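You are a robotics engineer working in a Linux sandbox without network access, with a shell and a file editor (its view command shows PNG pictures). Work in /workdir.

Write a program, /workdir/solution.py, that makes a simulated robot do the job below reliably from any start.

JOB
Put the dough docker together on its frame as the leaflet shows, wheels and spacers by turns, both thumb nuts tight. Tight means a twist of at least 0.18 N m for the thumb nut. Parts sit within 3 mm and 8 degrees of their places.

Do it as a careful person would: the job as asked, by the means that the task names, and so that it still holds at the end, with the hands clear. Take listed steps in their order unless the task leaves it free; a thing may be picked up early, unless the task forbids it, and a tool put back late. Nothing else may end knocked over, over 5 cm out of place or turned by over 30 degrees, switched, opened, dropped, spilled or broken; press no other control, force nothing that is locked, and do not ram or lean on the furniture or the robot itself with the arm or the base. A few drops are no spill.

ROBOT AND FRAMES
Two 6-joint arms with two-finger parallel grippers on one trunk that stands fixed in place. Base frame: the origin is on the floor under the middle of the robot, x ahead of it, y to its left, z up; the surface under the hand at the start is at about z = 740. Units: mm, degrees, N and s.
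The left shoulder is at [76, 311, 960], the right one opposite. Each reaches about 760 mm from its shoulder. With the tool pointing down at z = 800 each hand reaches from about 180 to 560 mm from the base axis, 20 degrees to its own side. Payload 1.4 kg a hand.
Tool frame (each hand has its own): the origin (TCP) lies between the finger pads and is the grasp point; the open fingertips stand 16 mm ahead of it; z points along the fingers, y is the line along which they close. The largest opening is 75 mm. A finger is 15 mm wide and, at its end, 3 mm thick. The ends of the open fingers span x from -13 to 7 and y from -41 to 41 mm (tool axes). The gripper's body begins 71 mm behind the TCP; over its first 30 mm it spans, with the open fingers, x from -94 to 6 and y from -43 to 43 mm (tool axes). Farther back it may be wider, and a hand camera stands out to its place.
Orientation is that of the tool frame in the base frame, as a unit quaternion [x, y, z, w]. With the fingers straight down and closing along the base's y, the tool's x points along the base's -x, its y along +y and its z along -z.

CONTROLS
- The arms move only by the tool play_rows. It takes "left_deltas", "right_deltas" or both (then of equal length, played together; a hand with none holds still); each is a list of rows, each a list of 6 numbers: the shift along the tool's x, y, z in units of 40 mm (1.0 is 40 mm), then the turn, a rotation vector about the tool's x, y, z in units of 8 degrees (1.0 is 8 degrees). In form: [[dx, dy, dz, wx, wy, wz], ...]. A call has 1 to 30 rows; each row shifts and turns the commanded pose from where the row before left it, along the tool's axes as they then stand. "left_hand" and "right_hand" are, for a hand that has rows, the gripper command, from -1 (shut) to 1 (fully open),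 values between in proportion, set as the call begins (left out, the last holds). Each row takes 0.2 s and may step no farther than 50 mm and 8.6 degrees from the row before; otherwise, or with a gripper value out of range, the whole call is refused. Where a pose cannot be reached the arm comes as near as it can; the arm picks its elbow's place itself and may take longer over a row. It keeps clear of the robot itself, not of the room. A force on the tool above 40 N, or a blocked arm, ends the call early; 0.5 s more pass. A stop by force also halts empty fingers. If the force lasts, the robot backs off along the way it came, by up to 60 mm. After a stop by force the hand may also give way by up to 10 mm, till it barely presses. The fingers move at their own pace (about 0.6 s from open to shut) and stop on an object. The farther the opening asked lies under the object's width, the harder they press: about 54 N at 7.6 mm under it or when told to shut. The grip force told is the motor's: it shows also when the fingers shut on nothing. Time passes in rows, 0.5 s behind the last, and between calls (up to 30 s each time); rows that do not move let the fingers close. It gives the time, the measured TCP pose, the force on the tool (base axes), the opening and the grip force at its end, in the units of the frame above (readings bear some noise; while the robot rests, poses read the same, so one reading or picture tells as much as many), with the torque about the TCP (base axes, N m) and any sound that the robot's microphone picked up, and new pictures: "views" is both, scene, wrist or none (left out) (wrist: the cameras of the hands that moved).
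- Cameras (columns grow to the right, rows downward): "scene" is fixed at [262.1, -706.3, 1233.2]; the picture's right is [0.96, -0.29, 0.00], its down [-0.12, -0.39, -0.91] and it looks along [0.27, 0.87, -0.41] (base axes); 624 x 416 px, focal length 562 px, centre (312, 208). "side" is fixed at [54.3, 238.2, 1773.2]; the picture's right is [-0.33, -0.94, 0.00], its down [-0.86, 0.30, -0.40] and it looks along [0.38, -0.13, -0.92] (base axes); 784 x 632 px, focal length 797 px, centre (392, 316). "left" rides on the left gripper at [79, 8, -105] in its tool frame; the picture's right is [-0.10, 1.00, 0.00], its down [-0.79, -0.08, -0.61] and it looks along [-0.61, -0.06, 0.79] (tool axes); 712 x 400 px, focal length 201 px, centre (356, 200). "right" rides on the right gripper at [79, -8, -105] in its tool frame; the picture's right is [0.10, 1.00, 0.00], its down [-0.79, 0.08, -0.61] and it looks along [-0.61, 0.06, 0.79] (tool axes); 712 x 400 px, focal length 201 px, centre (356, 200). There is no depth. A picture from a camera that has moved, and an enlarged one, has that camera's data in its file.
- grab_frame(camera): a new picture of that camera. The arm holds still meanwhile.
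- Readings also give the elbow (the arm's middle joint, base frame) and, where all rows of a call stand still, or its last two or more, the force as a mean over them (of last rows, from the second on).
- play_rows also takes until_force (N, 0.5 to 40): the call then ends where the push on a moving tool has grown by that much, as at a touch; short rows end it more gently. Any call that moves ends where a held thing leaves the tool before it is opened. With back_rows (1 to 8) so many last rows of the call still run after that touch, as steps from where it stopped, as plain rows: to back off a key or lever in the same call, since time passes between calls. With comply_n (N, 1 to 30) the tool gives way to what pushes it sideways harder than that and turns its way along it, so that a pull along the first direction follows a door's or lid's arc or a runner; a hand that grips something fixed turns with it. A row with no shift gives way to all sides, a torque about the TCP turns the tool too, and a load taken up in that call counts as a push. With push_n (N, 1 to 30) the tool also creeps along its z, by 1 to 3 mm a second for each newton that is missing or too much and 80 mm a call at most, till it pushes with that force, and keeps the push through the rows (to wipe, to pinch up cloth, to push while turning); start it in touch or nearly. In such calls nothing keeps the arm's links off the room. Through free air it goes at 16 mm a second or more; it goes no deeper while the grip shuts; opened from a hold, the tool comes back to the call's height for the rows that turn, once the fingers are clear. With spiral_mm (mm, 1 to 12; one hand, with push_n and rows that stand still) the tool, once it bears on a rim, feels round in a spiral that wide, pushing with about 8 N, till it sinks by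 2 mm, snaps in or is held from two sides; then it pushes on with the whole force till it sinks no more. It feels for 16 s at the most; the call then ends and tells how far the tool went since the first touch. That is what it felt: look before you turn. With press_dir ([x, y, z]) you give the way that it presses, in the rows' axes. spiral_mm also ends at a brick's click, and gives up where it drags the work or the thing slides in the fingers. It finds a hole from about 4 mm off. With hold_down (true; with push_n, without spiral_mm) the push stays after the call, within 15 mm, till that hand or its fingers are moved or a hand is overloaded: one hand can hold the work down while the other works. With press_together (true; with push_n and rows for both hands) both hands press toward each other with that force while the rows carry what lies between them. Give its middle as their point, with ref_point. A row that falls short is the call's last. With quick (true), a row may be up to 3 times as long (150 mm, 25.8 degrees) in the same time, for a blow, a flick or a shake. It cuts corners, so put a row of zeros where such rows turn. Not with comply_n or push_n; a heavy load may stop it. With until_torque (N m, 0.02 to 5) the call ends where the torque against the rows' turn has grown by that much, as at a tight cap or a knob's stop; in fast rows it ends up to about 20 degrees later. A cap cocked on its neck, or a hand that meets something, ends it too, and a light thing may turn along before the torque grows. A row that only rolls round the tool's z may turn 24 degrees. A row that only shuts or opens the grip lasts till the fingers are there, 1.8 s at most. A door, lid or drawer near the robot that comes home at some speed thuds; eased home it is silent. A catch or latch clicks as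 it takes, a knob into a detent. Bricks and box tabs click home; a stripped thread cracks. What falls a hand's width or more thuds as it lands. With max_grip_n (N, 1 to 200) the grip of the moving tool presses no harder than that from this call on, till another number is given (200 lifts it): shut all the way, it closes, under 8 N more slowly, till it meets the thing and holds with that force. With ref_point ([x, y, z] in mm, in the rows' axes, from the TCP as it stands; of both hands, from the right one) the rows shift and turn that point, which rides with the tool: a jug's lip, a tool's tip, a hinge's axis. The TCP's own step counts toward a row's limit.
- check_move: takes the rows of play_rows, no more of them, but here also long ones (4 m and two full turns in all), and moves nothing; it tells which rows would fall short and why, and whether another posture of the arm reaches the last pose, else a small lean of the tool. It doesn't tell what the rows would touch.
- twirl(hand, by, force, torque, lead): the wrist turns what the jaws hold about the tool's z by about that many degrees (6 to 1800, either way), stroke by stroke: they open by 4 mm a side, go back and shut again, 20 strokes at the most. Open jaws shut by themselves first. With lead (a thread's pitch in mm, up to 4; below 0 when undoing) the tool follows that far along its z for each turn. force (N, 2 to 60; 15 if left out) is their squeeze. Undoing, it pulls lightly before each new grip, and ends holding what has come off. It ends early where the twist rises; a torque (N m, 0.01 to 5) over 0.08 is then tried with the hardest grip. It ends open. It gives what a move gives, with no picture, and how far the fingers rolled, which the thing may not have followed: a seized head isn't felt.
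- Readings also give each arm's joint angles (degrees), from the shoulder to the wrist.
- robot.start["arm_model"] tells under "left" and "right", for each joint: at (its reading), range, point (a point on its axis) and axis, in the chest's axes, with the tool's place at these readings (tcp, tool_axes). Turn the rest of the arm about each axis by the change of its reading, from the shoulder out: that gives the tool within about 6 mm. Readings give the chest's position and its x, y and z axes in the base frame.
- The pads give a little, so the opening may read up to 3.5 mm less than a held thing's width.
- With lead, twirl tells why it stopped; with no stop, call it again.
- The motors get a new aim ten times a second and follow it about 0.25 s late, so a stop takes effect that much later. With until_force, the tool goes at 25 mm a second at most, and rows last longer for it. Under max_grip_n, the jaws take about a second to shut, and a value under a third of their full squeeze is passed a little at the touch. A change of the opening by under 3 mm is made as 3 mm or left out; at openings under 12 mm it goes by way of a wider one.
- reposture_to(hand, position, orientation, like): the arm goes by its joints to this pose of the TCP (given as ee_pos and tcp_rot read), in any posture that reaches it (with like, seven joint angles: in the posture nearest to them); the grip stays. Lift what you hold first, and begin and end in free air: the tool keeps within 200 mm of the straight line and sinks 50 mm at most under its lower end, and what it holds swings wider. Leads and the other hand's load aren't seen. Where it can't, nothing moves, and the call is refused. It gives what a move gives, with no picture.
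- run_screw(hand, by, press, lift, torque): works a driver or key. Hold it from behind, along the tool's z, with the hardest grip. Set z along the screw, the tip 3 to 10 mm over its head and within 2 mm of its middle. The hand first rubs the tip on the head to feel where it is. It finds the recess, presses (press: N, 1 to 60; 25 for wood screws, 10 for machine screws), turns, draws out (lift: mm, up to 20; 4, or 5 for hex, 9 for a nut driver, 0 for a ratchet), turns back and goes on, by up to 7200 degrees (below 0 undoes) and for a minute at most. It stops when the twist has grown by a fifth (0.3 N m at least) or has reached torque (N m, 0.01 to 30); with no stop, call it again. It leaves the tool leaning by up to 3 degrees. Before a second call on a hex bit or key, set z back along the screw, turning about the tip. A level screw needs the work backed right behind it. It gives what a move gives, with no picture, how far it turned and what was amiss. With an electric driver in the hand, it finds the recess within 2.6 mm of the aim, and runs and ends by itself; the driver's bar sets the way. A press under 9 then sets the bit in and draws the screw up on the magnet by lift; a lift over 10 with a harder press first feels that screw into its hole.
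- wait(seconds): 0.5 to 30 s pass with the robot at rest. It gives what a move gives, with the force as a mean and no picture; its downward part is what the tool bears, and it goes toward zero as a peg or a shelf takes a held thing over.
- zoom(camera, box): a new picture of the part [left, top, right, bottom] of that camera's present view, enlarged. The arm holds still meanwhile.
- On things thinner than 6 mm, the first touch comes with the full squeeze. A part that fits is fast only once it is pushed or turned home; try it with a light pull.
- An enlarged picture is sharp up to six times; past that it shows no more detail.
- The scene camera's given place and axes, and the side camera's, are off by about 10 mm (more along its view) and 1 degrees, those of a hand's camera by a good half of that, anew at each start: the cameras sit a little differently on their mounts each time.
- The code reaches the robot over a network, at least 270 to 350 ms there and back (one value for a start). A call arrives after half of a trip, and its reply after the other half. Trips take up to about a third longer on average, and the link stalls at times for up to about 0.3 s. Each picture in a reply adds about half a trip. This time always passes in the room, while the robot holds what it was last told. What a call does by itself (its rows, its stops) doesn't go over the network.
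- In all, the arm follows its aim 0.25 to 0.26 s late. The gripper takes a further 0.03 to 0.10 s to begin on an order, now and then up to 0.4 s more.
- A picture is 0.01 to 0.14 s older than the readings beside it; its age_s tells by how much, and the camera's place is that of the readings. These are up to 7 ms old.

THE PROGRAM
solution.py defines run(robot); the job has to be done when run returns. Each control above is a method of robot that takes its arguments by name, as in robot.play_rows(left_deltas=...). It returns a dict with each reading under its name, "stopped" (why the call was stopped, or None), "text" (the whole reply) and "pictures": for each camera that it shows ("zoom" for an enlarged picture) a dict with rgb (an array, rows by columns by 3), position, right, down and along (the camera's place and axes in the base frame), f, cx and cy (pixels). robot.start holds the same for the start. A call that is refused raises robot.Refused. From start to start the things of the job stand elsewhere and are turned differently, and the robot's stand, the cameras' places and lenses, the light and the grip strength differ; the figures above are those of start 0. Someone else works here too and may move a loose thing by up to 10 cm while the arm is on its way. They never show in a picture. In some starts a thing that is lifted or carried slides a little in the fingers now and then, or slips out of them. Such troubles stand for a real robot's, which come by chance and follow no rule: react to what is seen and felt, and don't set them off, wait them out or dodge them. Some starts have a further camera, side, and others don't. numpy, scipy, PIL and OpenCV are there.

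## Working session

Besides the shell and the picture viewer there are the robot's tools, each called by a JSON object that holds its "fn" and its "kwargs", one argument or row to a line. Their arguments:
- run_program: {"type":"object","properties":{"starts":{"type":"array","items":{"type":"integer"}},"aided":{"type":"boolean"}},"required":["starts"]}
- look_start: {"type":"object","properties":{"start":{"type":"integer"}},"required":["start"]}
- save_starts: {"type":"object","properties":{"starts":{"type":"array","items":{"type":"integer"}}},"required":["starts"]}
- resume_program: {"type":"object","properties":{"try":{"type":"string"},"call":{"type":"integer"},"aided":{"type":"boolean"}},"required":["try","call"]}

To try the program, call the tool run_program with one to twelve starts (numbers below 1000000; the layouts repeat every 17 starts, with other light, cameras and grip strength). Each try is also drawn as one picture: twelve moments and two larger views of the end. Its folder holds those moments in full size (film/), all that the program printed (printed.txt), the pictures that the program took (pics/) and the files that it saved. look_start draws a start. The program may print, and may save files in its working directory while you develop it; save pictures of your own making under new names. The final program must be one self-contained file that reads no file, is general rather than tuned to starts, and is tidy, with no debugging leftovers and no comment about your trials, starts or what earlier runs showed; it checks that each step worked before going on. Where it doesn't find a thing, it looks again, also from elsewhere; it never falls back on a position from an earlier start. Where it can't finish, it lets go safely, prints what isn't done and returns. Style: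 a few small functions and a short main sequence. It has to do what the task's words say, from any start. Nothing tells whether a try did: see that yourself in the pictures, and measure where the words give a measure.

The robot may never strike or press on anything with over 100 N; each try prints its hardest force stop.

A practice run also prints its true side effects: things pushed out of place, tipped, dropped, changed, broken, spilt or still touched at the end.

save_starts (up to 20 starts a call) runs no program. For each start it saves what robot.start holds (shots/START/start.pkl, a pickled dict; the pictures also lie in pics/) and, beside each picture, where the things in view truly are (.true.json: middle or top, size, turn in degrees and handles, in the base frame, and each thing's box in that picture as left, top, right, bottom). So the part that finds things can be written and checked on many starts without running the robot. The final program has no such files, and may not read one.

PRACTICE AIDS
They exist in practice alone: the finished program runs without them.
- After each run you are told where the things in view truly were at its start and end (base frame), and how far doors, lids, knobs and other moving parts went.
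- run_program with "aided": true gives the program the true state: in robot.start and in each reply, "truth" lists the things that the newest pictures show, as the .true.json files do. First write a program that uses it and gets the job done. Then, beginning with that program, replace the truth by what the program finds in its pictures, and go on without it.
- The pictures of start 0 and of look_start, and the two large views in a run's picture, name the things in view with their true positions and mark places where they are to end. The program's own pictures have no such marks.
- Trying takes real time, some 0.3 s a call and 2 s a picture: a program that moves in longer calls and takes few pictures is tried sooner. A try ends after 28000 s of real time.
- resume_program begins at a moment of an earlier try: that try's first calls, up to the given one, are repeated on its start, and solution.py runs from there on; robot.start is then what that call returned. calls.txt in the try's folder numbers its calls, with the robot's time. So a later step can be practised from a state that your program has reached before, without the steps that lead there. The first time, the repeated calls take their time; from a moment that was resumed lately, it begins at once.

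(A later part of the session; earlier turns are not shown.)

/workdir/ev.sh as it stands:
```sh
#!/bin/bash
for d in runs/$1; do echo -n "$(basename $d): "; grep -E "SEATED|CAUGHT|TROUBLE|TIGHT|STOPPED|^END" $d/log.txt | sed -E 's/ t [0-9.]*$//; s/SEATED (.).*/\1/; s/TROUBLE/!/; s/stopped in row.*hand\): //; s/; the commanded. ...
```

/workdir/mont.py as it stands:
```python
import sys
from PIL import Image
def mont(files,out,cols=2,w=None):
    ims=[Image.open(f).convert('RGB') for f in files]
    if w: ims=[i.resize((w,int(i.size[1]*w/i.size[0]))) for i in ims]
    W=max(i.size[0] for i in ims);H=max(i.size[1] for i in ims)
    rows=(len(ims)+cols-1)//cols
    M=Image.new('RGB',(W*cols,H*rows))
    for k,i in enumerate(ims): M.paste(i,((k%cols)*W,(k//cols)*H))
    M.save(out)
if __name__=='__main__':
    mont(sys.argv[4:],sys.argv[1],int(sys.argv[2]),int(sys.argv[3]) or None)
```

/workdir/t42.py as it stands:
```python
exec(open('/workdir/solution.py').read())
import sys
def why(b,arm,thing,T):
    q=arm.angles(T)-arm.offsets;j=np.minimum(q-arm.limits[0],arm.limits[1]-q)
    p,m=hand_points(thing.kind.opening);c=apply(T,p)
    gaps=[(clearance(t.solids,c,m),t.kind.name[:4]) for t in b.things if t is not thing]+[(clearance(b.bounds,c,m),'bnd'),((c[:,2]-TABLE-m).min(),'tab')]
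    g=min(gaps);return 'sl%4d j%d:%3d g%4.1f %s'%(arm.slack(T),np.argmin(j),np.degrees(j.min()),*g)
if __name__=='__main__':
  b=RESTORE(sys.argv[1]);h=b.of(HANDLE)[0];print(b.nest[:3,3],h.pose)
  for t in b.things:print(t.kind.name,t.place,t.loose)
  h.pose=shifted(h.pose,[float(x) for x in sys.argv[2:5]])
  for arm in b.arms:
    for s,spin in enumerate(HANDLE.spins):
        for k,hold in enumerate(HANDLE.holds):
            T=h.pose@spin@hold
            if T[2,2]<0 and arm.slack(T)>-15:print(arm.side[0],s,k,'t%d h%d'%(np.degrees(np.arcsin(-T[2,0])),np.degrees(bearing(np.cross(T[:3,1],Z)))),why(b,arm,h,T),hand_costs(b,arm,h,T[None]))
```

{"fn": "run_program", "kwargs": {
  "starts": [44,49,47,50,41,45,38,35,46,37,40,42]
}}

```text
start 44: the program ran to its end; ended at 1685 s after 1014 calls; force stops 0; side effects: none; picture: runs/029_start44/film.png
truly, at the start (base frame, mm): spiked wheel middle [373.0, -129.0, 746.0], turned 169.0 degrees; spacer ring middle [289.0, 212.0, 746.0], turned 174.0 degrees; spiked wheel middle [636.0, -103.0, 746.0], turned 80.0 degrees; spacer ring middle [580.0, 347.0, 746.0], turned -32.0 degrees; spiked wheel middle [460.0, -261.0, 746.0], turned 114.0 degrees; spacer ring middle [616.0, 31.0, 746.0], turned -141.0 degrees; spiked wheel middle [574.0, -245.0, 746.0], turned 30.0 degrees; docker handle middle [591.0, 91.0, 760.0], turned 58.0 degrees; side plate middle [527.0, 262.0, 761.0], turned -98.0 degrees; thumb nut middle [355.0, 187.0, 747.0], turned -46.0 degrees; thumb nut middle [542.0, 164.0, 757.0], turned -5.0 degrees; dough docker frame middle [507.0, -60.0, 810.0], turned -90.0 degrees; parts board middle [570.0, 205.0, 762.0], turned -98.0 degrees; mozzarella slice middle [460.0, -398.0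, 754.0], turned -30.0 degrees; black olive middle [526.0, -398.0, 757.0], turned 7.0 degrees; mozzarella slice middle [457.0, -462.0, 754.0], turned 30.0 degrees
truly, at the end (base frame, mm): spiked wheel middle [507.0, -33.0, 768.0], turned 173.0 degrees; spacer ring middle [507.0, -33.0, 804.0], turned 116.0 degrees; spiked wheel middle [507.0, -33.0, 840.0], turned 134.0 degrees; spacer ring middle [508.0, -33.0, 780.0], turned -68.0 degrees; spiked wheel middle [507.0, -33.0, 816.0], turned 152.0 degrees; spacer ring middle [507.0, -33.0, 828.0], turned -144.0 degrees; spiked wheel middle [508.0, -33.0, 792.0], turned 5.0 degrees; docker handle middle [505.0, -140.0, 804.0], turned -91.0 degrees; side plate middle [507.0, -59.0, 851.0], turned 88.0 degrees; thumb nut middle [508.0, -33.0, 860.0], turned 75.0 degrees; thumb nut middle [507.0, -85.0, 861.0], turned 84.0 degrees; mozzarella slice middle [460.0, -398.0, 754.0], turned -30.0 degrees; mozzarella slice middle [457.0, -462.0, 754.0], turned 30.0 degrees; black olive middle [526.0, -398.0, 757.0], turned 7.0 degrees; mushroom cap middle [523.0, -462.0, 756.0], turned 67.0 degrees; prep board middle [557.0, -430.0, 744.0], turned -90.0 degrees

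start 49: the program ran to its end; ended at 1153 s after 643 calls; force stops 0; side effects: none; picture: runs/029_start49/film.png
truly, at the start (base frame, mm): spiked wheel middle [450.0, -183.0, 746.0], turned 123.0 degrees; spacer ring middle [636.0, -74.0, 746.0], turned -141.0 degrees; spiked wheel middle [636.0, -181.0, 746.0], turned -110.0 degrees; spacer ring middle [522.0, 72.0, 746.0], turned -177.0 degrees; spiked wheel middle [456.0, -270.0, 746.0], turned 107.0 degrees; spacer ring middle [555.0, -200.0, 746.0], turned -178.0 degrees; spiked wheel middle [580.0, -264.0, 746.0], turned 3.0 degrees; docker handle middle [634.0, -46.0, 760.0], turned -85.0 degrees; side plate middle [364.0, 307.0, 761.0], turned -93.0 degrees; thumb nut middle [441.0, 115.0, 747.0], turned -179.0 degrees; thumb nut middle [389.0, 71.0, 747.0], turned -52.0 degrees; dough docker frame middle [507.0, -60.0, 810.0], turned -90.0 degrees; parts board middle [411.0, 254.0, 762.0], turned -93.0 degrees; mozzarella slice middle [460.0, -398.0, 754.0], turned -30.0 degrees; black olive middle [526.0, -398.0, 757.0], turned 7.0 degrees; mozzarella slice middle [457.0, -462.0, 754.0], turned 30.0 degrees
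truly, at the end (base frame, mm): spiked wheel middle [507.0, -35.0, 792.0], turned 136.0 degrees; spacer ring middle [636.0, -74.0, 746.0], turned -141.0 degrees; spiked wheel middle [636.0, -181.0, 746.0], turned -110.0 degrees; spacer ring middle [508.0, -35.0, 780.0], turned 177.0 degrees; spiked wheel middle [507.0, -35.0, 816.0], turned 144.0 degrees; spacer ring middle [508.0, -35.0, 804.0], turned -152.0 degrees; spiked wheel middle [508.0, -34.0, 768.0], turned -13.0 degrees; docker handle middle [634.0, -46.0, 760.0], turned -85.0 degrees; side plate middle [364.0, 307.0, 761.0], turned -93.0 degrees; thumb nut middle [441.0, 115.0, 747.0], turned -179.0 degrees; thumb nut middle [389.0, 71.0, 747.0], turned -52.0 degrees; parts board middle [411.0, 254.0, 762.0], turned -93.0 degrees; mozzarella slice middle [460.0, -398.0, 754.0], turned -30.0 degrees; mozzarella slice middle [457.0, -462.0, 754.0], turned 30.0 degrees; black olive middle [526.0, -398.0, 757.0], turned 7.0 degrees; mushroom cap middle [523.0, -462.0, 756.0], turned 67.0 degrees
Stopped, because a spacer is no longer where it was. Not done: spacer, wheel, handle, side plate, thumb nut, thumb nut

start 47: the program ran to its end; ended at 797 s after 477 calls; force stops 0; side effects: none; picture: runs/029_start47/film.png
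truly, at the start (base frame, mm): spiked wheel middle [402.0, -178.0, 746.0], turned -32.0 degrees; spacer ring middle [523.0, 383.0, 746.0], turned -99.0 degrees; spiked wheel middle [605.0, -85.0, 746.0], turned -175.0 degrees; spacer ring middle [435.0, -28.0, 746.0], turned 176.0 degrees; spiked wheel middle [530.0, -294.0, 746.0], turned 91.0 degrees; spacer ring middle [634.0, 28.0, 746.0], turned -44.0 degrees; spiked wheel middle [568.0, -199.0, 746.0], turned 14.0 degrees; docker handle middle [647.0, 93.0, 755.0], turned 57.0 degrees; side plate middle [479.0, 274.0, 761.0], turned -89.0 degrees; thumb nut middle [413.0, 67.0, 747.0], turned -131.0 degrees; thumb nut middle [535.0, 146.0, 757.0], turned -92.0 degrees; dough docker frame middle [507.0, -60.0, 810.0], turned -90.0 degrees; parts board middle [530.0, 225.0, 762.0], turned -89.0 degrees; mozzarella slice middle [460.0, -398.0, 754.0], turned -30.0 degrees; black olive middle [526.0, -398.0, 757.0], turned 7.0 degrees; mozzarella slice middle [457.0, -462.0, 754.0], turned 30.0 degrees
truly, at the end (base frame, mm): spiked wheel middle [508.0, -33.0, 816.0], turned 0.0 degrees; spacer ring middle [508.0, -33.0, 804.0], turned 177.0 degrees; spiked wheel middle [605.0, -85.0, 746.0], turned -175.0 degrees; spacer ring middle [508.0, -34.0, 780.0], turned 172.0 degrees; spiked wheel middle [508.0, -33.0, 768.0], turned 97.0 degrees; spacer ring middle [634.0, 28.0, 746.0], turned -44.0 degrees; spiked wheel middle [508.0, -34.0, 792.0], turned 0.0 degrees; docker handle middle [647.0, 93.0, 755.0], turned 57.0 degrees; side plate middle [479.0, 274.0, 761.0], turned -89.0 degrees; thumb nut middle [413.0, 67.0, 747.0], turned -131.0 degrees; thumb nut middle [535.0, 146.0, 757.0], turned -92.0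 degrees; mozzarella slice middle [460.0, -398.0, 754.0], turned -30.0 degrees; mozzarella slice middle [457.0, -462.0, 754.0], turned 30.0 degrees; black olive middle [526.0, -398.0, 757.0], turned 7.0 degrees; mushroom cap middle [523.0, -462.0, 756.0], turned 67.0 degrees; parts board middle [530.0, 225.0, 762.0], turned -89.0 degrees
Stopped, because a spacer is no longer where it was. Not done: spacer, wheel, handle, side plate, thumb nut, thumb nut

start 50: the program ran to its end; ended at 1535 s after 899 calls; force stops 0; side effects: none; picture: runs/029_start50/film.png
truly, at the start (base frame, mm): spiked wheel middle [385.0, -140.0, 746.0], turned 175.0 degrees; spacer ring middle [586.0, -9.0, 746.0], turned -153.0 degrees; spiked wheel middle [624.0, -135.0, 746.0], turned -34.0 degrees; spacer ring middle [590.0, 180.0, 746.0], turned 129.0 degrees; spiked wheel middle [332.0, -243.0, 746.0], turned 19.0 degrees; spacer ring middle [608.0, 328.0, 746.0], turned -133.0 degrees; spiked wheel middle [528.0, -229.0, 746.0], turned 151.0 degrees; docker handle middle [602.0, 27.0, 751.0], turned 95.0 degrees; side plate middle [391.0, 230.0, 761.0], turned -88.0 degrees; thumb nut middle [362.0, -68.0, 747.0], turned -152.0 degrees; thumb nut middle [507.0, 39.0, 749.0], turned -176.0 degrees; mozzarella slice middle [460.0, -398.0, 754.0], turned -30.0 degrees; dough docker frame middle [507.0, -60.0, 810.0], turned -90.0 degrees; parts board middle [443.0, 181.0, 762.0], turned -88.0 degrees; black olive middle [526.0, -398.0, 757.0], turned 7.0 degrees; mozzarella slice middle [457.0, -462.0, 754.0], turned 30.0 degrees
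truly, at the end (base frame, mm): spiked wheel middle [507.0, -35.0, 768.0], turned 167.0 degrees; spacer ring middle [508.0, -34.0, 828.0], turned -127.0 degrees; spiked wheel middle [508.0, -34.0, 840.0], turned -19.0 degrees; spacer ring middle [508.0, -34.0, 780.0], turned 108.0 degrees; spiked wheel middle [508.0, -34.0, 816.0], turned 77.0 degrees; spacer ring middle [508.0, -34.0, 804.0], turned 177.0 degrees; spiked wheel middle [508.0, -34.0, 792.0], turned 104.0 degrees; docker handle middle [505.0, -140.0, 804.0], turned -91.0 degrees; side plate middle [507.0, -59.0, 851.0], turned -92.0 degrees; thumb nut middle [506.0, -86.0, 861.0], turned -131.0 degrees; thumb nut middle [508.0, -34.0, 860.0], turned -112.0 degrees; mozzarella slice middle [460.0, -398.0, 754.0], turned -30.0 degrees; mozzarella slice middle [457.0, -462.0, 754.0], turned 30.0 degrees; black olive middle [526.0, -398.0, 757.0], turned 7.0 degrees; parts board middle [443.0, 181.0, 762.0], turned -88.0 degrees; mushroom cap middle [523.0, -462.0, 756.0], turned 67.0 degrees

start 41: the program ran to its end; ended at 1423 s after 833 calls; force stops 0; side effects: none; picture: runs/029_start41/film.png
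truly, at the start (base frame, mm): spiked wheel middle [367.0, -127.0, 746.0], turned -43.0 degrees; spacer ring middle [509.0, 102.0, 746.0], turned 147.0 degrees; spiked wheel middle [609.0, -175.0, 746.0], turned 36.0 degrees; spacer ring middle [406.0, 17.0, 746.0], turned 134.0 degrees; spiked wheel middle [349.0, -296.0, 746.0], turned 124.0 degrees; spacer ring middle [354.0, 138.0, 746.0], turned -153.0 degrees; spiked wheel middle [450.0, -247.0, 746.0], turned 158.0 degrees; docker handle middle [570.0, 326.0, 761.0], turned 14.0 degrees; side plate middle [430.0, 325.0, 761.0], turned -90.0 degrees; thumb nut middle [414.0, 66.0, 747.0], turned 50.0 degrees; thumb nut middle [616.0, -62.0, 747.0], turned -125.0 degrees; dough docker frame middle [507.0, -60.0, 810.0], turned -90.0 degrees; mozzarella slice middle [460.0, -398.0, 754.0], turned -30.0 degrees; black olive middle [526.0, -398.0, 757.0], turned 7.0 degrees; mozzarella slice middle [457.0, -462.0, 754.0], turned 30.0 degrees; parts board middle [481.0, 276.0, 762.0], turned -90.0 degrees
truly, at the end (base frame, mm): spiked wheel middle [508.0, -35.0, 768.0], turned -49.0 degrees; spacer ring middle [508.0, -34.0, 828.0], turned 108.0 degrees; spiked wheel middle [508.0, -34.0, 840.0], turned 53.0 degrees; spacer ring middle [508.0, -35.0, 780.0], turned 110.0 degrees; spiked wheel middle [508.0, -35.0, 816.0], turned -176.0 degrees; spacer ring middle [508.0, -35.0, 804.0], turned 163.0 degrees; spiked wheel middle [508.0, -35.0, 792.0], turned 106.0 degrees; docker handle middle [505.0, -141.0, 804.0], turned -91.0 degrees; side plate middle [507.0, -60.0, 851.0], turned 88.0 degrees; thumb nut middle [506.0, -86.0, 861.0], turned 133.0 degrees; thumb nut middle [508.0, -34.0, 860.0], turned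 -70.0 degrees; mozzarella slice middle [460.0, -398.0, 754.0], turned -30.0 degrees; mozzarella slice middle [457.0, -462.0, 754.0], turned 30.0 degrees; parts board middle [481.0, 276.0, 762.0], turned -90.0 degrees; black olive middle [526.0, -398.0, 757.0], turned 7.0 degrees; mushroom cap middle [523.0, -462.0, 756.0], turned 67.0 degrees

start 45: the program ran to its end; ended at 428 s after 299 calls; force stops 0; side effects: none; picture: runs/029_start45/film.png
truly, at the start (base frame, mm): spiked wheel middle [515.0, -138.0, 746.0], turned -106.0 degrees; spacer ring middle [438.0, -23.0, 746.0], turned -55.0 degrees; spiked wheel middle [629.0, -149.0, 746.0], turned -62.0 degrees; spacer ring middle [462.0, 40.0, 746.0], turned -131.0 degrees; spiked wheel middle [374.0, -254.0, 746.0], turned 86.0 degrees; spacer ring middle [704.0, 179.0, 746.0], turned 107.0 degrees; spiked wheel middle [566.0, -246.0, 746.0], turned 171.0 degrees; docker handle middle [570.0, 364.0, 760.0], turned -100.0 degrees; side plate middle [503.0, 302.0, 761.0], turned -89.0 degrees; thumb nut middle [388.0, -8.0, 747.0], turned -22.0 degrees; thumb nut middle [507.0, 177.0, 757.0], turned 61.0 degrees; mozzarella slice middle [507.0, -412.0, 754.0], turned 30.0 degrees; mozzarella slice middle [510.0, -348.0, 754.0], turned -30.0 degrees; mushroom cap middle [573.0, -412.0, 756.0], turned 67.0 degrees; black olive middle [576.0, -348.0, 757.0], turned 7.0 degrees; parts board middle [554.0, 253.0, 762.0], turned -89.0 degrees
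truly, at the end (base frame, mm): spiked wheel middle [558.0, 16.0, 768.0], turned -97.0 degrees; spacer ring middle [558.0, 16.0, 780.0], turned -67.0 degrees; spiked wheel middle [558.0, 16.0, 816.0], turned -61.0 degrees; spacer ring middle [558.0, 16.0, 804.0], turned -163.0 degrees; spiked wheel middle [374.0, -254.0, 746.0], turned 86.0 degrees; spacer ring middle [704.0, 179.0, 746.0], turned 107.0 degrees; spiked wheel middle [558.0, 16.0, 792.0], turned 174.0 degrees; docker handle middle [570.0, 364.0, 760.0], turned -100.0 degrees; side plate middle [503.0, 302.0, 761.0], turned -89.0 degrees; thumb nut middle [388.0, -8.0, 747.0], turned -22.0 degrees; thumb nut middle [507.0, 177.0, 757.0], turned 61.0 degrees; mozzarella slice middle [510.0, -348.0, 754.0], turned -30.0 degrees; mozzarella slice middle [507.0, -412.0, 754.0], turned 30.0 degrees; parts board middle [554.0, 253.0, 762.0], turned -89.0 degrees; black olive middle [576.0, -348.0, 757.0], turned 7.0 degrees; mushroom cap middle [573.0, -412.0, 756.0], turned 67.0 degrees
Stopped, because no spacer was found where a hand can take it. Not done: spacer, wheel, handle, side plate, thumb nut, thumb nut

start 38: the program ran to its end; ended at 1151 s after 664 calls; force stops 0; side effects: none; picture: runs/029_start38/film.png
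truly, at the start (base frame, mm): spiked wheel middle [428.0, -165.0, 746.0], turned -108.0 degrees; spacer ring middle [391.0, -4.0, 746.0], turned 166.0 degrees; spiked wheel middle [684.0, -203.0, 746.0], turned -2.0 degrees; spacer ring middle [477.0, -61.0, 746.0], turned -40.0 degrees; spiked wheel middle [536.0, -289.0, 746.0], turned 178.0 degrees; spacer ring middle [427.0, -53.0, 746.0], turned 103.0 degrees; spiked wheel middle [686.0, -309.0, 746.0], turned 177.0 degrees; docker handle middle [610.0, 356.0, 758.0], turned 26.0 degrees; side plate middle [511.0, 302.0, 761.0], turned -97.0 degrees; thumb nut middle [450.0, 151.0, 753.0], turned 44.0 degrees; thumb nut middle [518.0, 99.0, 747.0], turned -107.0 degrees; dough docker frame middle [557.0, -60.0, 810.0], turned -90.0 degrees; mozzarella slice middle [510.0, -398.0, 754.0], turned -30.0 degrees; parts board middle [555.0, 246.0, 762.0], turned -97.0 degrees; mozzarella slice middle [507.0, -462.0, 754.0], turned 30.0 degrees; black olive middle [576.0, -398.0, 757.0], turned 7.0 degrees
truly, at the end (base frame, mm): spiked wheel middle [570.0, -68.0, 773.0], turned 161.0 degrees; spacer ring middle [570.0, -69.0, 833.0], turned 85.0 degrees; spiked wheel middle [570.0, -69.0, 845.0], turned -18.0 degrees; spacer ring middle [570.0, -69.0, 785.0], turned -147.0 degrees; spiked wheel middle [570.0, -69.0, 797.0], turned 134.0 degrees; spacer ring middle [570.0, -68.0, 809.0], turned -5.0 degrees; spiked wheel middle [570.0, -69.0, 821.0], turned 157.0 degrees; docker handle middle [582.0, 164.0, 774.0], turned 95.0 degrees; side plate middle [387.0, -111.0, 742.0], turned 86.0 degrees; thumb nut middle [450.0, 151.0, 753.0], turned 44.0 degrees; thumb nut middle [518.0, 99.0, 747.0], turned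 -107.0 degrees; mozzarella slice middle [510.0, -398.0, 754.0], turned -30.0 degrees; mozzarella slice middle [507.0, -462.0, 754.0], turned 30.0 degrees; parts board middle [555.0, 246.0, 762.0], turned -97.0 degrees; black olive middle [576.0, -398.0, 757.0], turned 7.0 degrees; mushroom cap middle [573.0, -462.0, 756.0], turned 67.0 degrees
Stopped, because the frame is not to be seen in its nest. Not done: side plate, thumb nut, thumb nut

start 35: the program ran to its end; ended at 1592 s after 920 calls; force stops 0; side effects: none; picture: runs/029_start35/film.png
truly, at the start (base frame, mm): spiked wheel middle [381.0, -155.0, 746.0], turned 104.0 degrees; spacer ring middle [433.0, -5.0, 746.0], turned 70.0 degrees; spiked wheel middle [629.0, -4.0, 746.0], turned 73.0 degrees; spacer ring middle [304.0, -47.0, 746.0], turned 149.0 degrees; spiked wheel middle [477.0, -257.0, 746.0], turned 18.0 degrees; spacer ring middle [624.0, 258.0, 746.0], turned 94.0 degrees; spiked wheel middle [563.0, -255.0, 746.0], turned 71.0 degrees; docker handle middle [526.0, 334.0, 763.0], turned -111.0 degrees; side plate middle [392.0, 314.0, 761.0], turned -102.0 degrees; thumb nut middle [320.0, 237.0, 752.0], turned -128.0 degrees; thumb nut middle [434.0, 254.0, 757.0], turned 144.0 degrees; dough docker frame middle [507.0, -60.0, 810.0], turned -90.0 degrees; parts board middle [430.0, 255.0, 762.0], turned -102.0 degrees; mozzarella slice middle [460.0, -398.0, 754.0], turned -30.0 degrees; black olive middle [526.0, -398.0, 757.0], turned 7.0 degrees; mozzarella slice middle [457.0, -462.0, 754.0], turned 30.0 degrees
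truly, at the end (base frame, mm): spiked wheel middle [508.0, -34.0, 792.0], turned 95.0 degrees; spacer ring middle [508.0, -34.0, 780.0], turned 57.0 degrees; spiked wheel middle [508.0, -34.0, 840.0], turned 68.0 degrees; spacer ring middle [508.0, -34.0, 804.0], turned 58.0 degrees; spiked wheel middle [508.0, -34.0, 816.0], turned 41.0 degrees; spacer ring middle [508.0, -34.0, 828.0], turned 27.0 degrees; spiked wheel middle [508.0, -34.0, 768.0], turned 70.0 degrees; docker handle middle [506.0, -141.0, 804.0], turned -91.0 degrees; side plate middle [507.0, -59.0, 851.0], turned 88.0 degrees; thumb nut middle [508.0, -34.0, 860.0], turned 165.0 degrees; thumb nut middle [506.0, -86.0, 861.0], turned 145.0 degrees; mozzarella slice middle [460.0, -398.0, 754.0], turned -30.0 degrees; parts board middle [430.0, 255.0, 762.0], turned -102.0 degrees; mozzarella slice middle [457.0, -462.0, 754.0], turned 30.0 degrees; black olive middle [526.0, -398.0, 757.0], turned 7.0 degrees; mushroom cap middle [523.0, -462.0, 756.0], turned 67.0 degrees

start 46: the program ran to its end; ended at 597 s after 393 calls; force stops 0; side effects: none; picture: runs/029_start46/film.png
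truly, at the start (base frame, mm): spiked wheel middle [357.0, -35.0, 746.0], turned -158.0 degrees; spacer ring middle [477.0, -96.0, 746.0], turned 41.0 degrees; spiked wheel middle [618.0, -62.0, 746.0], turned 175.0 degrees; spacer ring middle [606.0, 52.0, 746.0], turned 109.0 degrees; spiked wheel middle [401.0, -160.0, 746.0], turned -111.0 degrees; spacer ring middle [444.0, 73.0, 746.0], turned 67.0 degrees; spiked wheel middle [740.0, -158.0, 746.0], turned 101.0 degrees; docker handle middle [350.0, 178.0, 751.0], turned -43.0 degrees; side plate middle [524.0, 363.0, 761.0], turned -99.0 degrees; thumb nut middle [395.0, 343.0, 747.0], turned 18.0 degrees; thumb nut middle [577.0, 217.0, 757.0], turned 150.0 degrees; dough docker frame middle [507.0, 40.0, 810.0], turned -90.0 degrees; mozzarella slice middle [460.0, -298.0, 754.0], turned -30.0 degrees; black olive middle [526.0, -298.0, 757.0], turned 7.0 degrees; mozzarella slice middle [457.0, -362.0, 754.0], turned 30.0 degrees; parts board middle [565.0, 306.0, 762.0], turned -99.0 degrees
truly, at the end (base frame, mm): spiked wheel middle [507.0, 66.0, 768.0], turned 173.0 degrees; spacer ring middle [507.0, 66.0, 804.0], turned 54.0 degrees; spiked wheel middle [508.0, 66.0, 816.0], turned 156.0 degrees; spacer ring middle [508.0, 65.0, 828.0], turned 143.0 degrees; spiked wheel middle [508.0, 66.0, 792.0], turned -114.0 degrees; spacer ring middle [507.0, 66.0, 780.0], turned 95.0 degrees; spiked wheel middle [740.0, -158.0, 746.0], turned 101.0 degrees; docker handle middle [350.0, 178.0, 751.0], turned -43.0 degrees; side plate middle [524.0, 363.0, 761.0], turned -99.0 degrees; thumb nut middle [395.0, 343.0, 747.0], turned 18.0 degrees; thumb nut middle [577.0, 217.0, 757.0], turned 150.0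 degrees; mozzarella slice middle [457.0, -362.0, 754.0], turned 30.0 degrees; mozzarella slice middle [460.0, -298.0, 754.0], turned -30.0 degrees; mushroom cap middle [523.0, -362.0, 756.0], turned 67.0 degrees; black olive middle [526.0, -298.0, 757.0], turned 7.0 degrees; prep board middle [557.0, -330.0, 744.0], turned -90.0 degrees
Stopped, because no wheel was found where a hand can take it. Not done: wheel, handle, side plate, thumb nut, thumb nut

start 37: the program ran to its end; ended at 1551 s after 939 calls; force stops 0; side effects: none; picture: runs/029_start37/film.png
truly, at the start (base frame, mm): spiked wheel middle [412.0, -171.0, 746.0], turned 179.0 degrees; spacer ring middle [419.0, 16.0, 746.0], turned 146.0 degrees; spiked wheel middle [535.0, -211.0, 746.0], turned 5.0 degrees; spacer ring middle [615.0, -182.0, 746.0], turned 146.0 degrees; spiked wheel middle [331.0, -166.0, 746.0], turned 169.0 degrees; spacer ring middle [639.0, -227.0, 746.0], turned -132.0 degrees; spiked wheel middle [597.0, -295.0, 746.0], turned -73.0 degrees; docker handle middle [637.0, 100.0, 751.0], turned 65.0 degrees; side plate middle [501.0, 283.0, 761.0], turned -99.0 degrees; thumb nut middle [364.0, 242.0, 747.0], turned -34.0 degrees; thumb nut middle [520.0, 204.0, 757.0], turned 159.0 degrees; dough docker frame middle [507.0, -60.0, 810.0], turned -90.0 degrees; mozzarella slice middle [460.0, -398.0, 754.0], turned -30.0 degrees; parts board middle [543.0, 226.0, 762.0], turned -99.0 degrees; black olive middle [526.0, -398.0, 757.0], turned 7.0 degrees; mozzarella slice middle [457.0, -462.0, 754.0], turned 30.0 degrees
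truly, at the end (base frame, mm): spiked wheel middle [508.0, -34.0, 840.0], turned 125.0 degrees; spacer ring middle [507.0, -34.0, 780.0], turned 71.0 degrees; spiked wheel middle [508.0, -34.0, 792.0], turned -37.0 degrees; spacer ring middle [508.0, -34.0, 804.0], turned 143.0 degrees; spiked wheel middle [508.0, -34.0, 768.0], turned 173.0 degrees; spacer ring middle [508.0, -34.0, 828.0], turned -117.0 degrees; spiked wheel middle [508.0, -34.0, 816.0], turned -68.0 degrees; docker handle middle [506.0, -140.0, 804.0], turned -91.0 degrees; side plate middle [507.0, -59.0, 851.0], turned 88.0 degrees; thumb nut middle [508.0, -34.0, 860.0], turned -65.0 degrees; thumb nut middle [506.0, -86.0, 861.0], turned -122.0 degrees; mozzarella slice middle [460.0, -398.0, 754.0], turned -30.0 degrees; mozzarella slice middle [457.0, -462.0, 754.0], turned 30.0 degrees; black olive middle [526.0, -398.0, 757.0], turned 7.0 degrees; mushroom cap middle [523.0, -462.0, 756.0], turned 67.0 degrees; parts board middle [543.0, 226.0, 762.0], turned -99.0 degrees

start 40: the program ran to its end; ended at 529 s after 346 calls; force stops 0; side effects: none; picture: runs/029_start40/film.png
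truly, at the start (base frame, mm): spiked wheel middle [404.0, -139.0, 746.0], turned 17.0 degrees; spacer ring middle [569.0, -7.0, 746.0], turned -107.0 degrees; spiked wheel middle [636.0, -130.0, 746.0], turned -119.0 degrees; spacer ring middle [679.0, -55.0, 746.0], turned 174.0 degrees; spiked wheel middle [323.0, -268.0, 746.0], turned -116.0 degrees; spacer ring middle [416.0, -68.0, 746.0], turned -25.0 degrees; spiked wheel middle [522.0, -273.0, 746.0], turned 124.0 degrees; docker handle middle [510.0, 246.0, 761.0], turned 64.0 degrees; side plate middle [464.0, 263.0, 761.0], turned -90.0 degrees; thumb nut middle [432.0, 68.0, 747.0], turned 65.0 degrees; thumb nut middle [492.0, 168.0, 757.0], turned -96.0 degrees; mozzarella slice middle [460.0, -398.0, 754.0], turned -30.0 degrees; dough docker frame middle [507.0, -60.0, 810.0], turned -90.0 degrees; black olive middle [526.0, -398.0, 757.0], turned 7.0 degrees; mozzarella slice middle [457.0, -462.0, 754.0], turned 30.0 degrees; parts board middle [513.0, 213.0, 762.0], turned -90.0 degrees
truly, at the end (base frame, mm): spiked wheel middle [424.0, -78.0, 746.0], turned 19.0 degrees; spacer ring middle [507.0, -34.0, 804.0], turned -52.0 degrees; spiked wheel middle [508.0, -34.0, 816.0], turned -138.0 degrees; spacer ring middle [679.0, -55.0, 746.0], turned 174.0 degrees; spiked wheel middle [507.0, -34.0, 792.0], turned -77.0 degrees; spacer ring middle [507.0, -34.0, 780.0], turned 18.0 degrees; spiked wheel middle [507.0, -34.0, 768.0], turned 144.0 degrees; docker handle middle [510.0, 246.0, 761.0], turned 64.0 degrees; side plate middle [464.0, 263.0, 761.0], turned -90.0 degrees; thumb nut middle [432.0, 68.0, 747.0], turned 65.0 degrees; thumb nut middle [492.0, 168.0, 757.0], turned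 -96.0 degrees; mozzarella slice middle [460.0, -398.0, 754.0], turned -30.0 degrees; mozzarella slice middle [457.0, -462.0, 754.0], turned 30.0 degrees; black olive middle [526.0, -398.0, 757.0], turned 7.0 degrees; mushroom cap middle [523.0, -462.0, 756.0], turned 67.0 degrees; parts board middle [513.0, 213.0, 762.0], turned -90.0 degrees
Stopped, because no spacer was found where a hand can take it. Not done: spacer, wheel, handle, side plate, thumb nut, thumb nut

start 42: the program ran to its end; ended at 1546 s after 926 calls; force stops 0; side effects: none; picture: runs/029_start42/film.png
truly, at the start (base frame, mm): spiked wheel middle [360.0, -81.0, 746.0], turned 14.0 degrees; spacer ring middle [641.0, 250.0, 746.0], turned -155.0 degrees; spiked wheel middle [613.0, -19.0, 746.0], turned 45.0 degrees; spacer ring middle [446.0, -88.0, 746.0], turned -117.0 degrees; spiked wheel middle [423.0, -210.0, 746.0], turned -129.0 degrees; spacer ring middle [417.0, 63.0, 746.0], turned 108.0 degrees; spiked wheel middle [548.0, -273.0, 746.0], turned -44.0 degrees; docker handle middle [362.0, 160.0, 761.0], turned 179.0 degrees; side plate middle [365.0, 285.0, 761.0], turned -91.0 degrees; thumb nut middle [381.0, 203.0, 757.0], turned 158.0 degrees; thumb nut middle [414.0, 254.0, 757.0], turned 104.0 degrees; dough docker frame middle [507.0, -60.0, 810.0], turned -90.0 degrees; parts board middle [415.0, 234.0, 762.0], turned -91.0 degrees; mozzarella slice middle [460.0, -398.0, 754.0], turned -30.0 degrees; black olive middle [526.0, -398.0, 757.0], turned 7.0 degrees; mozzarella slice middle [457.0, -462.0, 754.0], turned 30.0 degrees
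truly, at the end (base frame, mm): spiked wheel middle [507.0, -33.0, 840.0], turned -52.0 degrees; spacer ring middle [507.0, -33.0, 828.0], turned 169.0 degrees; spiked wheel middle [507.0, -33.0, 816.0], turned 44.0 degrees; spacer ring middle [507.0, -33.0, 804.0], turned -172.0 degrees; spiked wheel middle [507.0, -33.0, 792.0], turned 144.0 degrees; spacer ring middle [507.0, -33.0, 780.0], turned 31.0 degrees; spiked wheel middle [508.0, -34.0, 768.0], turned -81.0 degrees; docker handle middle [505.0, -140.0, 804.0], turned -91.0 degrees; side plate middle [506.0, -59.0, 851.0], turned 88.0 degrees; thumb nut middle [507.0, -86.0, 861.0], turned -153.0 degrees; thumb nut middle [508.0, -34.0, 860.0], turned -153.0 degrees; mozzarella slice middle [460.0, -398.0, 754.0], turned -30.0 degrees; parts board middle [415.0, 234.0, 762.0], turned -91.0 degrees; mozzarella slice middle [457.0, -462.0, 754.0], turned 30.0 degrees; black olive middle [526.0, -398.0, 757.0], turned 7.0 degrees; mushroom cap middle [523.0, -462.0, 756.0], turned 67.0 degrees
```

```bash
cd /workdir && ./ev.sh '029_*'; for s in 49 47; do echo == $s; grep -E "^plan|TROUBLE|SEATED|^view|identify (spacer|handle)|approach" runs/029_start$s/log.txt | cut -c1-150 | head -60; done
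```

```text
029_start35:  w; s; CAUGHT 78.72; CAUGHT 76.43; w; s; w; s; w; h; s; t; TIGHT 21 13.46 firm 3; t; TIGHT 22 14.00 firm 8; END 1591.60 198.84;

029_start37:  w; s; w; s; w; s; w; ! the handle lies badly in the fingers; h; s; t; TIGHT 21 13.31 firm 5; t; TIGHT 22 13.88 firm 8; END 1551.10 147.32;

029_start38:  STOPPED play_rows the held thing left the tool; ! the left arm was stopped: the held thing left the tool; w; s; w; ! the fingers missed the spacer; s; w; s; w; h; ! the frame is not to be seen in its nest x8; END 1150.60 176.83;

029_start40:  w; s; ! a wheel is no longer where it was; w; s; w; ! no spacer found x8; END 529.10 57.09;

029_start41:  w; s; w; s; w; s; w; h; s; t; TIGHT 21 12.92 firm 3; t; TIGHT 22 14.01 firm 8; END 1422.60 75.07;

029_start42:  w; CAUGHT 13.61; s; ! the fingers missed the wheel; w; s; w; s; w; h; s; t; TIGHT 21 12.92 firm 5; t; TIGHT 22 14.13 firm 8; END 1545.90 109.56;

029_start44:  w; CAUGHT 13.39; s; w; s; w; s; CAUGHT 13.07; w; h; s; ! a thumb nut is no longer where it was; t; TIGHT 21 12.88 firm 5; t; TIGHT 22 13.79 firm 8; END 1684.80 154.25;

029_start45:  w; s; w; s; w; ! no spacer found x8; END 427.40 41.25;

029_start46:  w; s; w; s; w; s; ! no wheel found x8; END 596.60 76.42;

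029_start47:  w; s; w; s; w; ! a spacer is no longer where it was; ! no spacer found x2; ! a spacer is no longer where it was x5; END 796.50 108.53;

029_start49:  w; ! a spacer is no longer where it was; s; w; s; w; ! a spacer is no longer where it was; ! no spacer found x2; ! a spacer is no longer where it was x5; END 1152.40 200.80;

029_start50:  w; s; w; s; w; s; w; h; s; t; TIGHT 22 13.50 firm 6; t; TIGHT 22 13.99 firm 8; END 1534.50 103.74;

== 49
view left (-25, 250, 1040, 22) ['leaflet', 'board', 'handle', 'wheel', 'spacer', 'thumb nut', 'side plate']
  identify handle [627.   -2.6] 0.90 [641.7   -7.35 737.31]
  identify spacer [ 549.  -197.6] 0.99 [ 555.31 -208.76  739.35]
  identify spacer [519.   69.4] 1.00 [525.35  65.89 741.62]
view left (-12, 430, 1000, 24) ['wheel', 'spacer']
view left (-12, 230, 1030, 0) ['spacer']
view right (-25, 250, 1040, 22) ['spacer']
  identify spacer [ 768.  -230.6] 0.63 [ 776.11 -238.39  748.03]
  identify spacer [618.  -92.6] 0.79 [627.66 -85.01 749.38]
view right (-12, 430, 1000, 24) ['spacer']
  identify spacer [ 762.  -233.6] 0.37 [ 763.66 -242.52  749.9 ]
  identify spacer [ 549.  -215.6] 1.00 [ 554.32 -210.44  744.27]
view right (-12, 230, 1030, 0) ['spacer']
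  identify spacer [ 759.  -233.6] 0.58 [ 768.82 -236.33  745.69]
view left (14, 330, 1020, 20) ['spacer']
view left (-38, 430, 1000, 18) ['spacer']
view left (-20, 480, 1040, 5) ['spacer']
view right (14, 330, 1020, 20) ['spacer']
  identify spacer [ 762.  -227.6] 0.59 [ 768.71 -231.02  746.56]
  identify spacer [ 546.  -218.6] 0.99 [ 554.72 -210.16  739.6 ]
  identify spacer [591.  -26.6] 0.33 [593.42 -25.7  750.08]
view right (-38, 430, 1000, 18) ['spacer']
view right (-20, 480, 1040, 5) ['spacer']
  identify spacer [ 756.  -239.6] 0.42 [ 764.38 -246.58  745.66]
  identify spacer [ 555.  -212.6] 1.00 [ 554.3  -209.45  746.76]
plan aside ha@624,2 INF t 139.60
plan aside ha@624,2 INF t 139.60
plan aside ha@624,2 INF t 139.60
plan wh@571,-263 r c1.4 t37 h-10 t 139.60
  approach [  4.63 -10.25  -0.01] 0.66 cost 0.52
SEATED wheel t 199.40
plan sp@548,-200 r c2.1 t37 h18 t 199.40
  identify spacer [ 548.68 -200.49] 0.46 [ 572.14 -211.84  767.71]
TROUBLE a spacer is no longer where it was
plan sp@521,68 l c2.2 t37 h-3 t 209.30
  identify spacer [521.31  68.12] 0.99 [522.7   62.42 744.73]
  approach [ 1.39 -5.71 -1.28] 0.22 cost 0.93
SEATED spacer t 263.10
plan wh@445,-183 r c1.5 t37 h-47 t 263.10
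  approach [ 1.27 -6.97  0.38] 0.80 cost 0.55
SEATED wheel t 338.30
view left (-25, 250, 1040, 22) ['spacer']
  identify spacer [ 555.  -287.6] 0.99 [ 563.74 -302.03  739.15]
view left (-12, 430, 1000, 24) ['spacer']
view left (-12, 230, 1030, 0) ['spacer']
view right (-25, 250, 1040, 22) ['spacer']
  identify spacer [ 771.  -230.6] 0.59 [ 777.01 -239.16  748.24]
  identify spacer [ 549.  -305.6] 0.99 [ 567.41 -302.72  740.08]
  identify spacer [618.  -89.6] 0.78 [625.9  -86.23 751.5 ]
view right (-12, 430, 1000, 24) ['spacer']
  identify spacer [ 759.  -233.6] 0.36 [ 763.32 -242.    749.49]
  identify spacer [ 555.  -305.6] 1.00 [ 563.46 -303.9   744.33]
view right (-12, 230, 1030, 0) ['spacer']
  identify spacer [ 759.  -230.6] 0.58 [ 769.28 -236.29  745.71]
  identify spacer [618.  -89.6] 0.77 [637.07 -81.08 737.97]
view left (14, 330, 1020, 20) ['spacer']
view left (-38, 430, 1000, 18) ['spacer']
view left (-20, 480, 1040, 5) ['spacer']
view right (14, 330, 1020, 20) ['spacer']
  identify spacer [ 558.  -308.6] 0.99 [ 564.7  -304.17  739.7 ]
== 47
view left (-25, 250, 1040, 22) ['leaflet', 'board', 'handle', 'wheel', 'spacer', 'thumb nut', 'side plate']
  identify handle [669.   120.59] 0.88 [628.17  54.61 747.55]
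  identify spacer [435.   -17.41] 0.99 [442.18 -24.1  740.48]
  identify spacer [516.   390.59] 0.97 [520.76 393.45 744.17]
view left (-12, 430, 1000, 24) ['wheel', 'spacer']
view left (-12, 230, 1030, 0) ['spacer']
view right (-25, 250, 1040, 22) ['spacer']
view right (-12, 430, 1000, 24) ['spacer']
  identify spacer [ 774.   -224.41] 0.50 [ 773.72 -229.87  754.51]
  identify spacer [630.    18.59] 0.85 [645.7   40.97 735.09]
plan aside ha@621,57 INF t 98.60
plan aside ha@621,57 INF t 98.60
plan aside ha@621,57 INF t 98.60
plan wh@535,-280 r c1.5 t37 h-26 t 98.60
  approach [  2.79 -12.39   1.51] 0.75 cost 0.52
SEATED wheel t 172.70
plan sp@438,-19 r c2.1 t38 h-36 t 172.70
  identify spacer [438.19 -19.94] 0.99 [440.03 -25.12 748.63]
  approach [ 1.83 -5.17  2.52] 0.64 cost 0.93
SEATED spacer t 229.60
plan wh@571,-185 r c1.5 t37 h-4 t 229.60
  approach [ 4.27 -9.99  1.73] 0.68 cost 0.53
SEATED wheel t 279.20
plan sp@518,392 l c2.2 t38 h33 t 279.20
  identify spacer [518.97 392.72] 0.99 [516.95 395.09 742.84]
  approach [-2.02  2.37 -3.26] 0.22 cost 0.94
SEATED spacer t 330.10
plan wh@407,-169 r c1.5 t37 h-60 t 330.10
  approach [ 0.42 -7.49  1.34] 0.44 cost 0.56
SEATED wheel t 393.30
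plan aside ha@621,57 INF t 393.30
plan aside ha@621,57 INF t 393.30
plan aside ha@621,57 INF t 393.30
  identify spacer [636.02  31.22] 0.62 [636.82  37.17 743.39]
TROUBLE a spacer is no longer where it was
view left (-25, 250, 1040, 22) ['spacer']
view left (-12, 430, 1000, 24) ['spacer']
view left (-12, 230, 1030, 0) ['spacer']
view right (-25, 250, 1040, 22) ['spacer']
  identify spacer [ 780.   -224.41] 0.68 [ 784.37 -222.62  754.23]
view right (-12, 430, 1000, 24) ['spacer']
  identify spacer [ 777.   -224.41] 0.55 [ 782.13 -227.34  752.57]
view right (-12, 230, 1030, 0) ['spacer']
view left (14, 330, 1020, 20) ['spacer']
view left (-38, 430, 1000, 18) ['spacer']
  identify spacer [630.    30.59] 0.71 [635.49  36.52 745.77]
plan aside ha@621,57 INF t 441.60
plan aside ha@621,57 INF t 441.60
plan aside ha@621,57 INF t 441.60
  identify spacer [635.09  36.61] 0.88 [649.18  36.46 764.48]
TROUBLE no spacer was found where a hand can take it
view left (-25, 250, 1040, 22) ['spacer']
view left (-12, 430, 1000, 24) ['spacer']
view left (-12, 230, 1030, 0) ['spacer']
view right (-25, 250, 1040, 22) ['spacer']
  identify spacer [ 774.   -224.41] 0.63 [ 780.36 -226.31  752.85]
view right (-12, 430, 1000, 24) ['spacer']
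  identify spacer [ 780.   -224.41] 0.57 [ 774.12 -230.54  754.87]
view right (-12, 230, 1030, 0) ['spacer']
view left (14, 330, 1020, 20) ['spacer']
```

```bash
cd /workdir && for s in 49 47; do echo == $s; python3 t42.py runs/029_start$s/cp_survey.pkl 0 0 0; done
```

```text
== 49
[505.5 -67.6 759. ] [[  0.05  -0.02  -1.   624.59]
 [ -0.98   0.19  -0.05   2.46]
 [  0.19   0.98  -0.02 751.34]
 [  0.     0.     0.     1.  ]]
frame [505.5 -67.6 759. ] False
leaflet [641.63  -8.34 785.4 ] False
board [414.   250.65 750.14] False
handle [624.59   2.46 751.34] True
wheel [ 445.1  -183.68  746.11] True
wheel [ 449.65 -269.36  746.12] True
wheel [ 571.94 -263.69  746.08] True
spacer [ 548.68 -200.49  746.01] True
spacer [521.31  68.12 746.  ] True
thumb nut [441.36 111.6  749.63] True
thumb nut [388.75  68.11 749.64] True
side plate [368.8  304.23 760.7 ] True
wheel [ 631.21 -180.91  746.1 ] True
l 0 20 t-28 h-177 sl  66 j5:-24 g-5.6 fram [inf]
l 0 22 t-15 h-177 sl  30 j5:-25 g-3.4 fram [inf]
l 0 29 t25 h2 sl   0 j2: 25 g 2.9 tab [5.1]
l 0 31 t32 h2 sl  23 j1: 49 g 3.2 tab [1.65]
l 0 33 t38 h2 sl  42 j1: 53 g 3.4 tab [1.36]
l 0 35 t42 h2 sl  57 j1: 55 g 2.0 fram [1.85]
l 0 37 t46 h2 sl  68 j1: 57 g-3.9 fram [inf]
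l 0 39 t50 h2 sl  78 j1: 57 g-6.6 fram [inf]
l 0 42 t35 h-12 sl  34 j1: 52 g 3.4 tab [1.44]
l 0 43 t29 h17 sl   9 j2: 38 g 3.1 fram [2.23]
l 0 46 t40 h-12 sl  56 j1: 56 g 3.6 tab [1.23]
l 0 47 t35 h17 sl  24 j1: 49 g 3.4 tab [1.57]
l 0 50 t45 h-12 sl  73 j1: 58 g 3.8 tab [1.13]
l 0 51 t40 h17 sl  36 j1: 51 g 3.5 tab [1.38]
l 0 54 t49 h-12 sl  85 j1: 59 g-2.7 tab [inf]
l 0 55 t44 h17 sl  45 j1: 53 g-3.9 fram [inf]
l 0 58 t53 h-12 sl  96 j1: 59 g-12.1 tab [inf]
l 0 59 t47 h17 sl  53 j1: 54 g-9.8 fram [inf]
r 0 20 t-28 h-177 sl  30 j5:-30 g-5.6 fram [inf]
r 0 22 t-15 h-177 sl -13 j5:-27 g-3.4 fram [inf]
r 0 33 t38 h2 sl   2 j2: 31 g 3.4 tab [3.03]
r 0 35 t42 h2 sl  20 j1: 46 g 2.0 fram [2.21]
r 0 37 t46 h2 sl  34 j1: 49 g-3.9 fram [inf]
r 0 39 t50 h2 sl  47 j1: 51 g-6.6 fram [inf]
r 0 43 t29 h17 sl  -8 j2: 11 g 3.1 fram [inf]
r 0 46 t40 h-12 sl -14 j2: 11 g 3.6 tab [inf]
r 0 47 t35 h17 sl  15 j2: 43 g 3.4 tab [1.81]
r 0 50 t45 h-12 sl   0 j2: 27 g 3.8 tab [4.01]
r 0 51 t40 h17 sl  35 j1: 50 g 3.5 tab [1.39]
r 0 54 t49 h-12 sl  11 j2: 40 g-2.7 tab [inf]
r 0 55 t44 h17 sl  50 j1: 53 g-3.9 fram [inf]
r 0 58 t53 h-12 sl  23 j4: 44 g-12.1 tab [inf]
r 0 59 t47 h17 sl  64 j1: 55 g-9.8 fram [inf]
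== 47
[511.06 -55.41 759.  ] [[  0.51  -0.07   0.86 621.52]
 [  0.86   0.06  -0.51  57.53]
 [ -0.01   1.     0.08 752.96]
 [  0.     0.     0.     1.  ]]
frame [511.06 -55.41 759.  ] False
leaflet [652.21 -10.6  776.88] False
board [527.33 234.98 750.25] False
handle [621.52  57.53 752.96] True
wheel [ 407.58 -169.83  746.09] True
wheel [ 571.04 -185.01  746.17] True
wheel [ 535.96 -280.    746.09] True
spacer [438.19 -19.94 746.11] True
spacer [518.97 392.72 746.1 ] True
thumb nut [414.39  74.09 749.73] True
thumb nut [534.14 155.49 759.66] True
side plate [476.49 282.52 761.77] True
wheel [607.08 -66.77 746.09] True
spacer [636.02  31.22 746.27] True
l 0 21 t-32 h149 sl  61 j5:-53 g-2.6 spac [inf]
l 0 23 t-19 h149 sl  15 j5:-53 g-3.6 leaf [inf]
l 0 30 t36 h-30 sl   6 j2: 35 g-10.3 leaf [inf]
l 0 32 t42 h-30 sl  29 j1: 50 g-7.6 leaf [inf]
l 0 34 t47 h-30 sl  46 j1: 53 g-5.5 leaf [inf]
l 0 36 t51 h-30 sl  59 j1: 55 g-5.2 leaf [inf]
l 0 38 t55 h-30 sl  71 j1: 55 g-7.2 tab [inf]
l 0 40 t36 h-45 sl  -2 j2: 22 g-13.4 leaf [inf]
l 0 41 t36 h-15 sl   3 j2: 32 g-8.6 leaf [inf]
l 0 44 t42 h-45 sl  19 j2: 46 g-11.1 leaf [inf]
l 0 45 t42 h-15 sl  26 j1: 49 g-5.6 leaf [inf]
l 0 48 t47 h-45 sl  35 j1: 50 g-9.4 leaf [inf]
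l 0 49 t47 h-15 sl  44 j1: 52 g-3.9 leaf [inf]
l 0 52 t51 h-45 sl  48 j1: 52 g-8.3 leaf [inf]
l 0 53 t51 h-15 sl  57 j1: 54 g-3.6 leaf [inf]
l 0 56 t55 h-45 sl  59 j1: 53 g-7.9 leaf [inf]
l 0 57 t55 h-15 sl  69 j1: 55 g-6.6 tab [inf]
```

```bash
cd /workdir && python3 mont.py a.png 2 700 shots/15/pics/000_side.png shots/13/pics/000_side.png shots/11/pics/000_side.png shots/12/pics/000_side.png && echo ok
```

```text
ok
```

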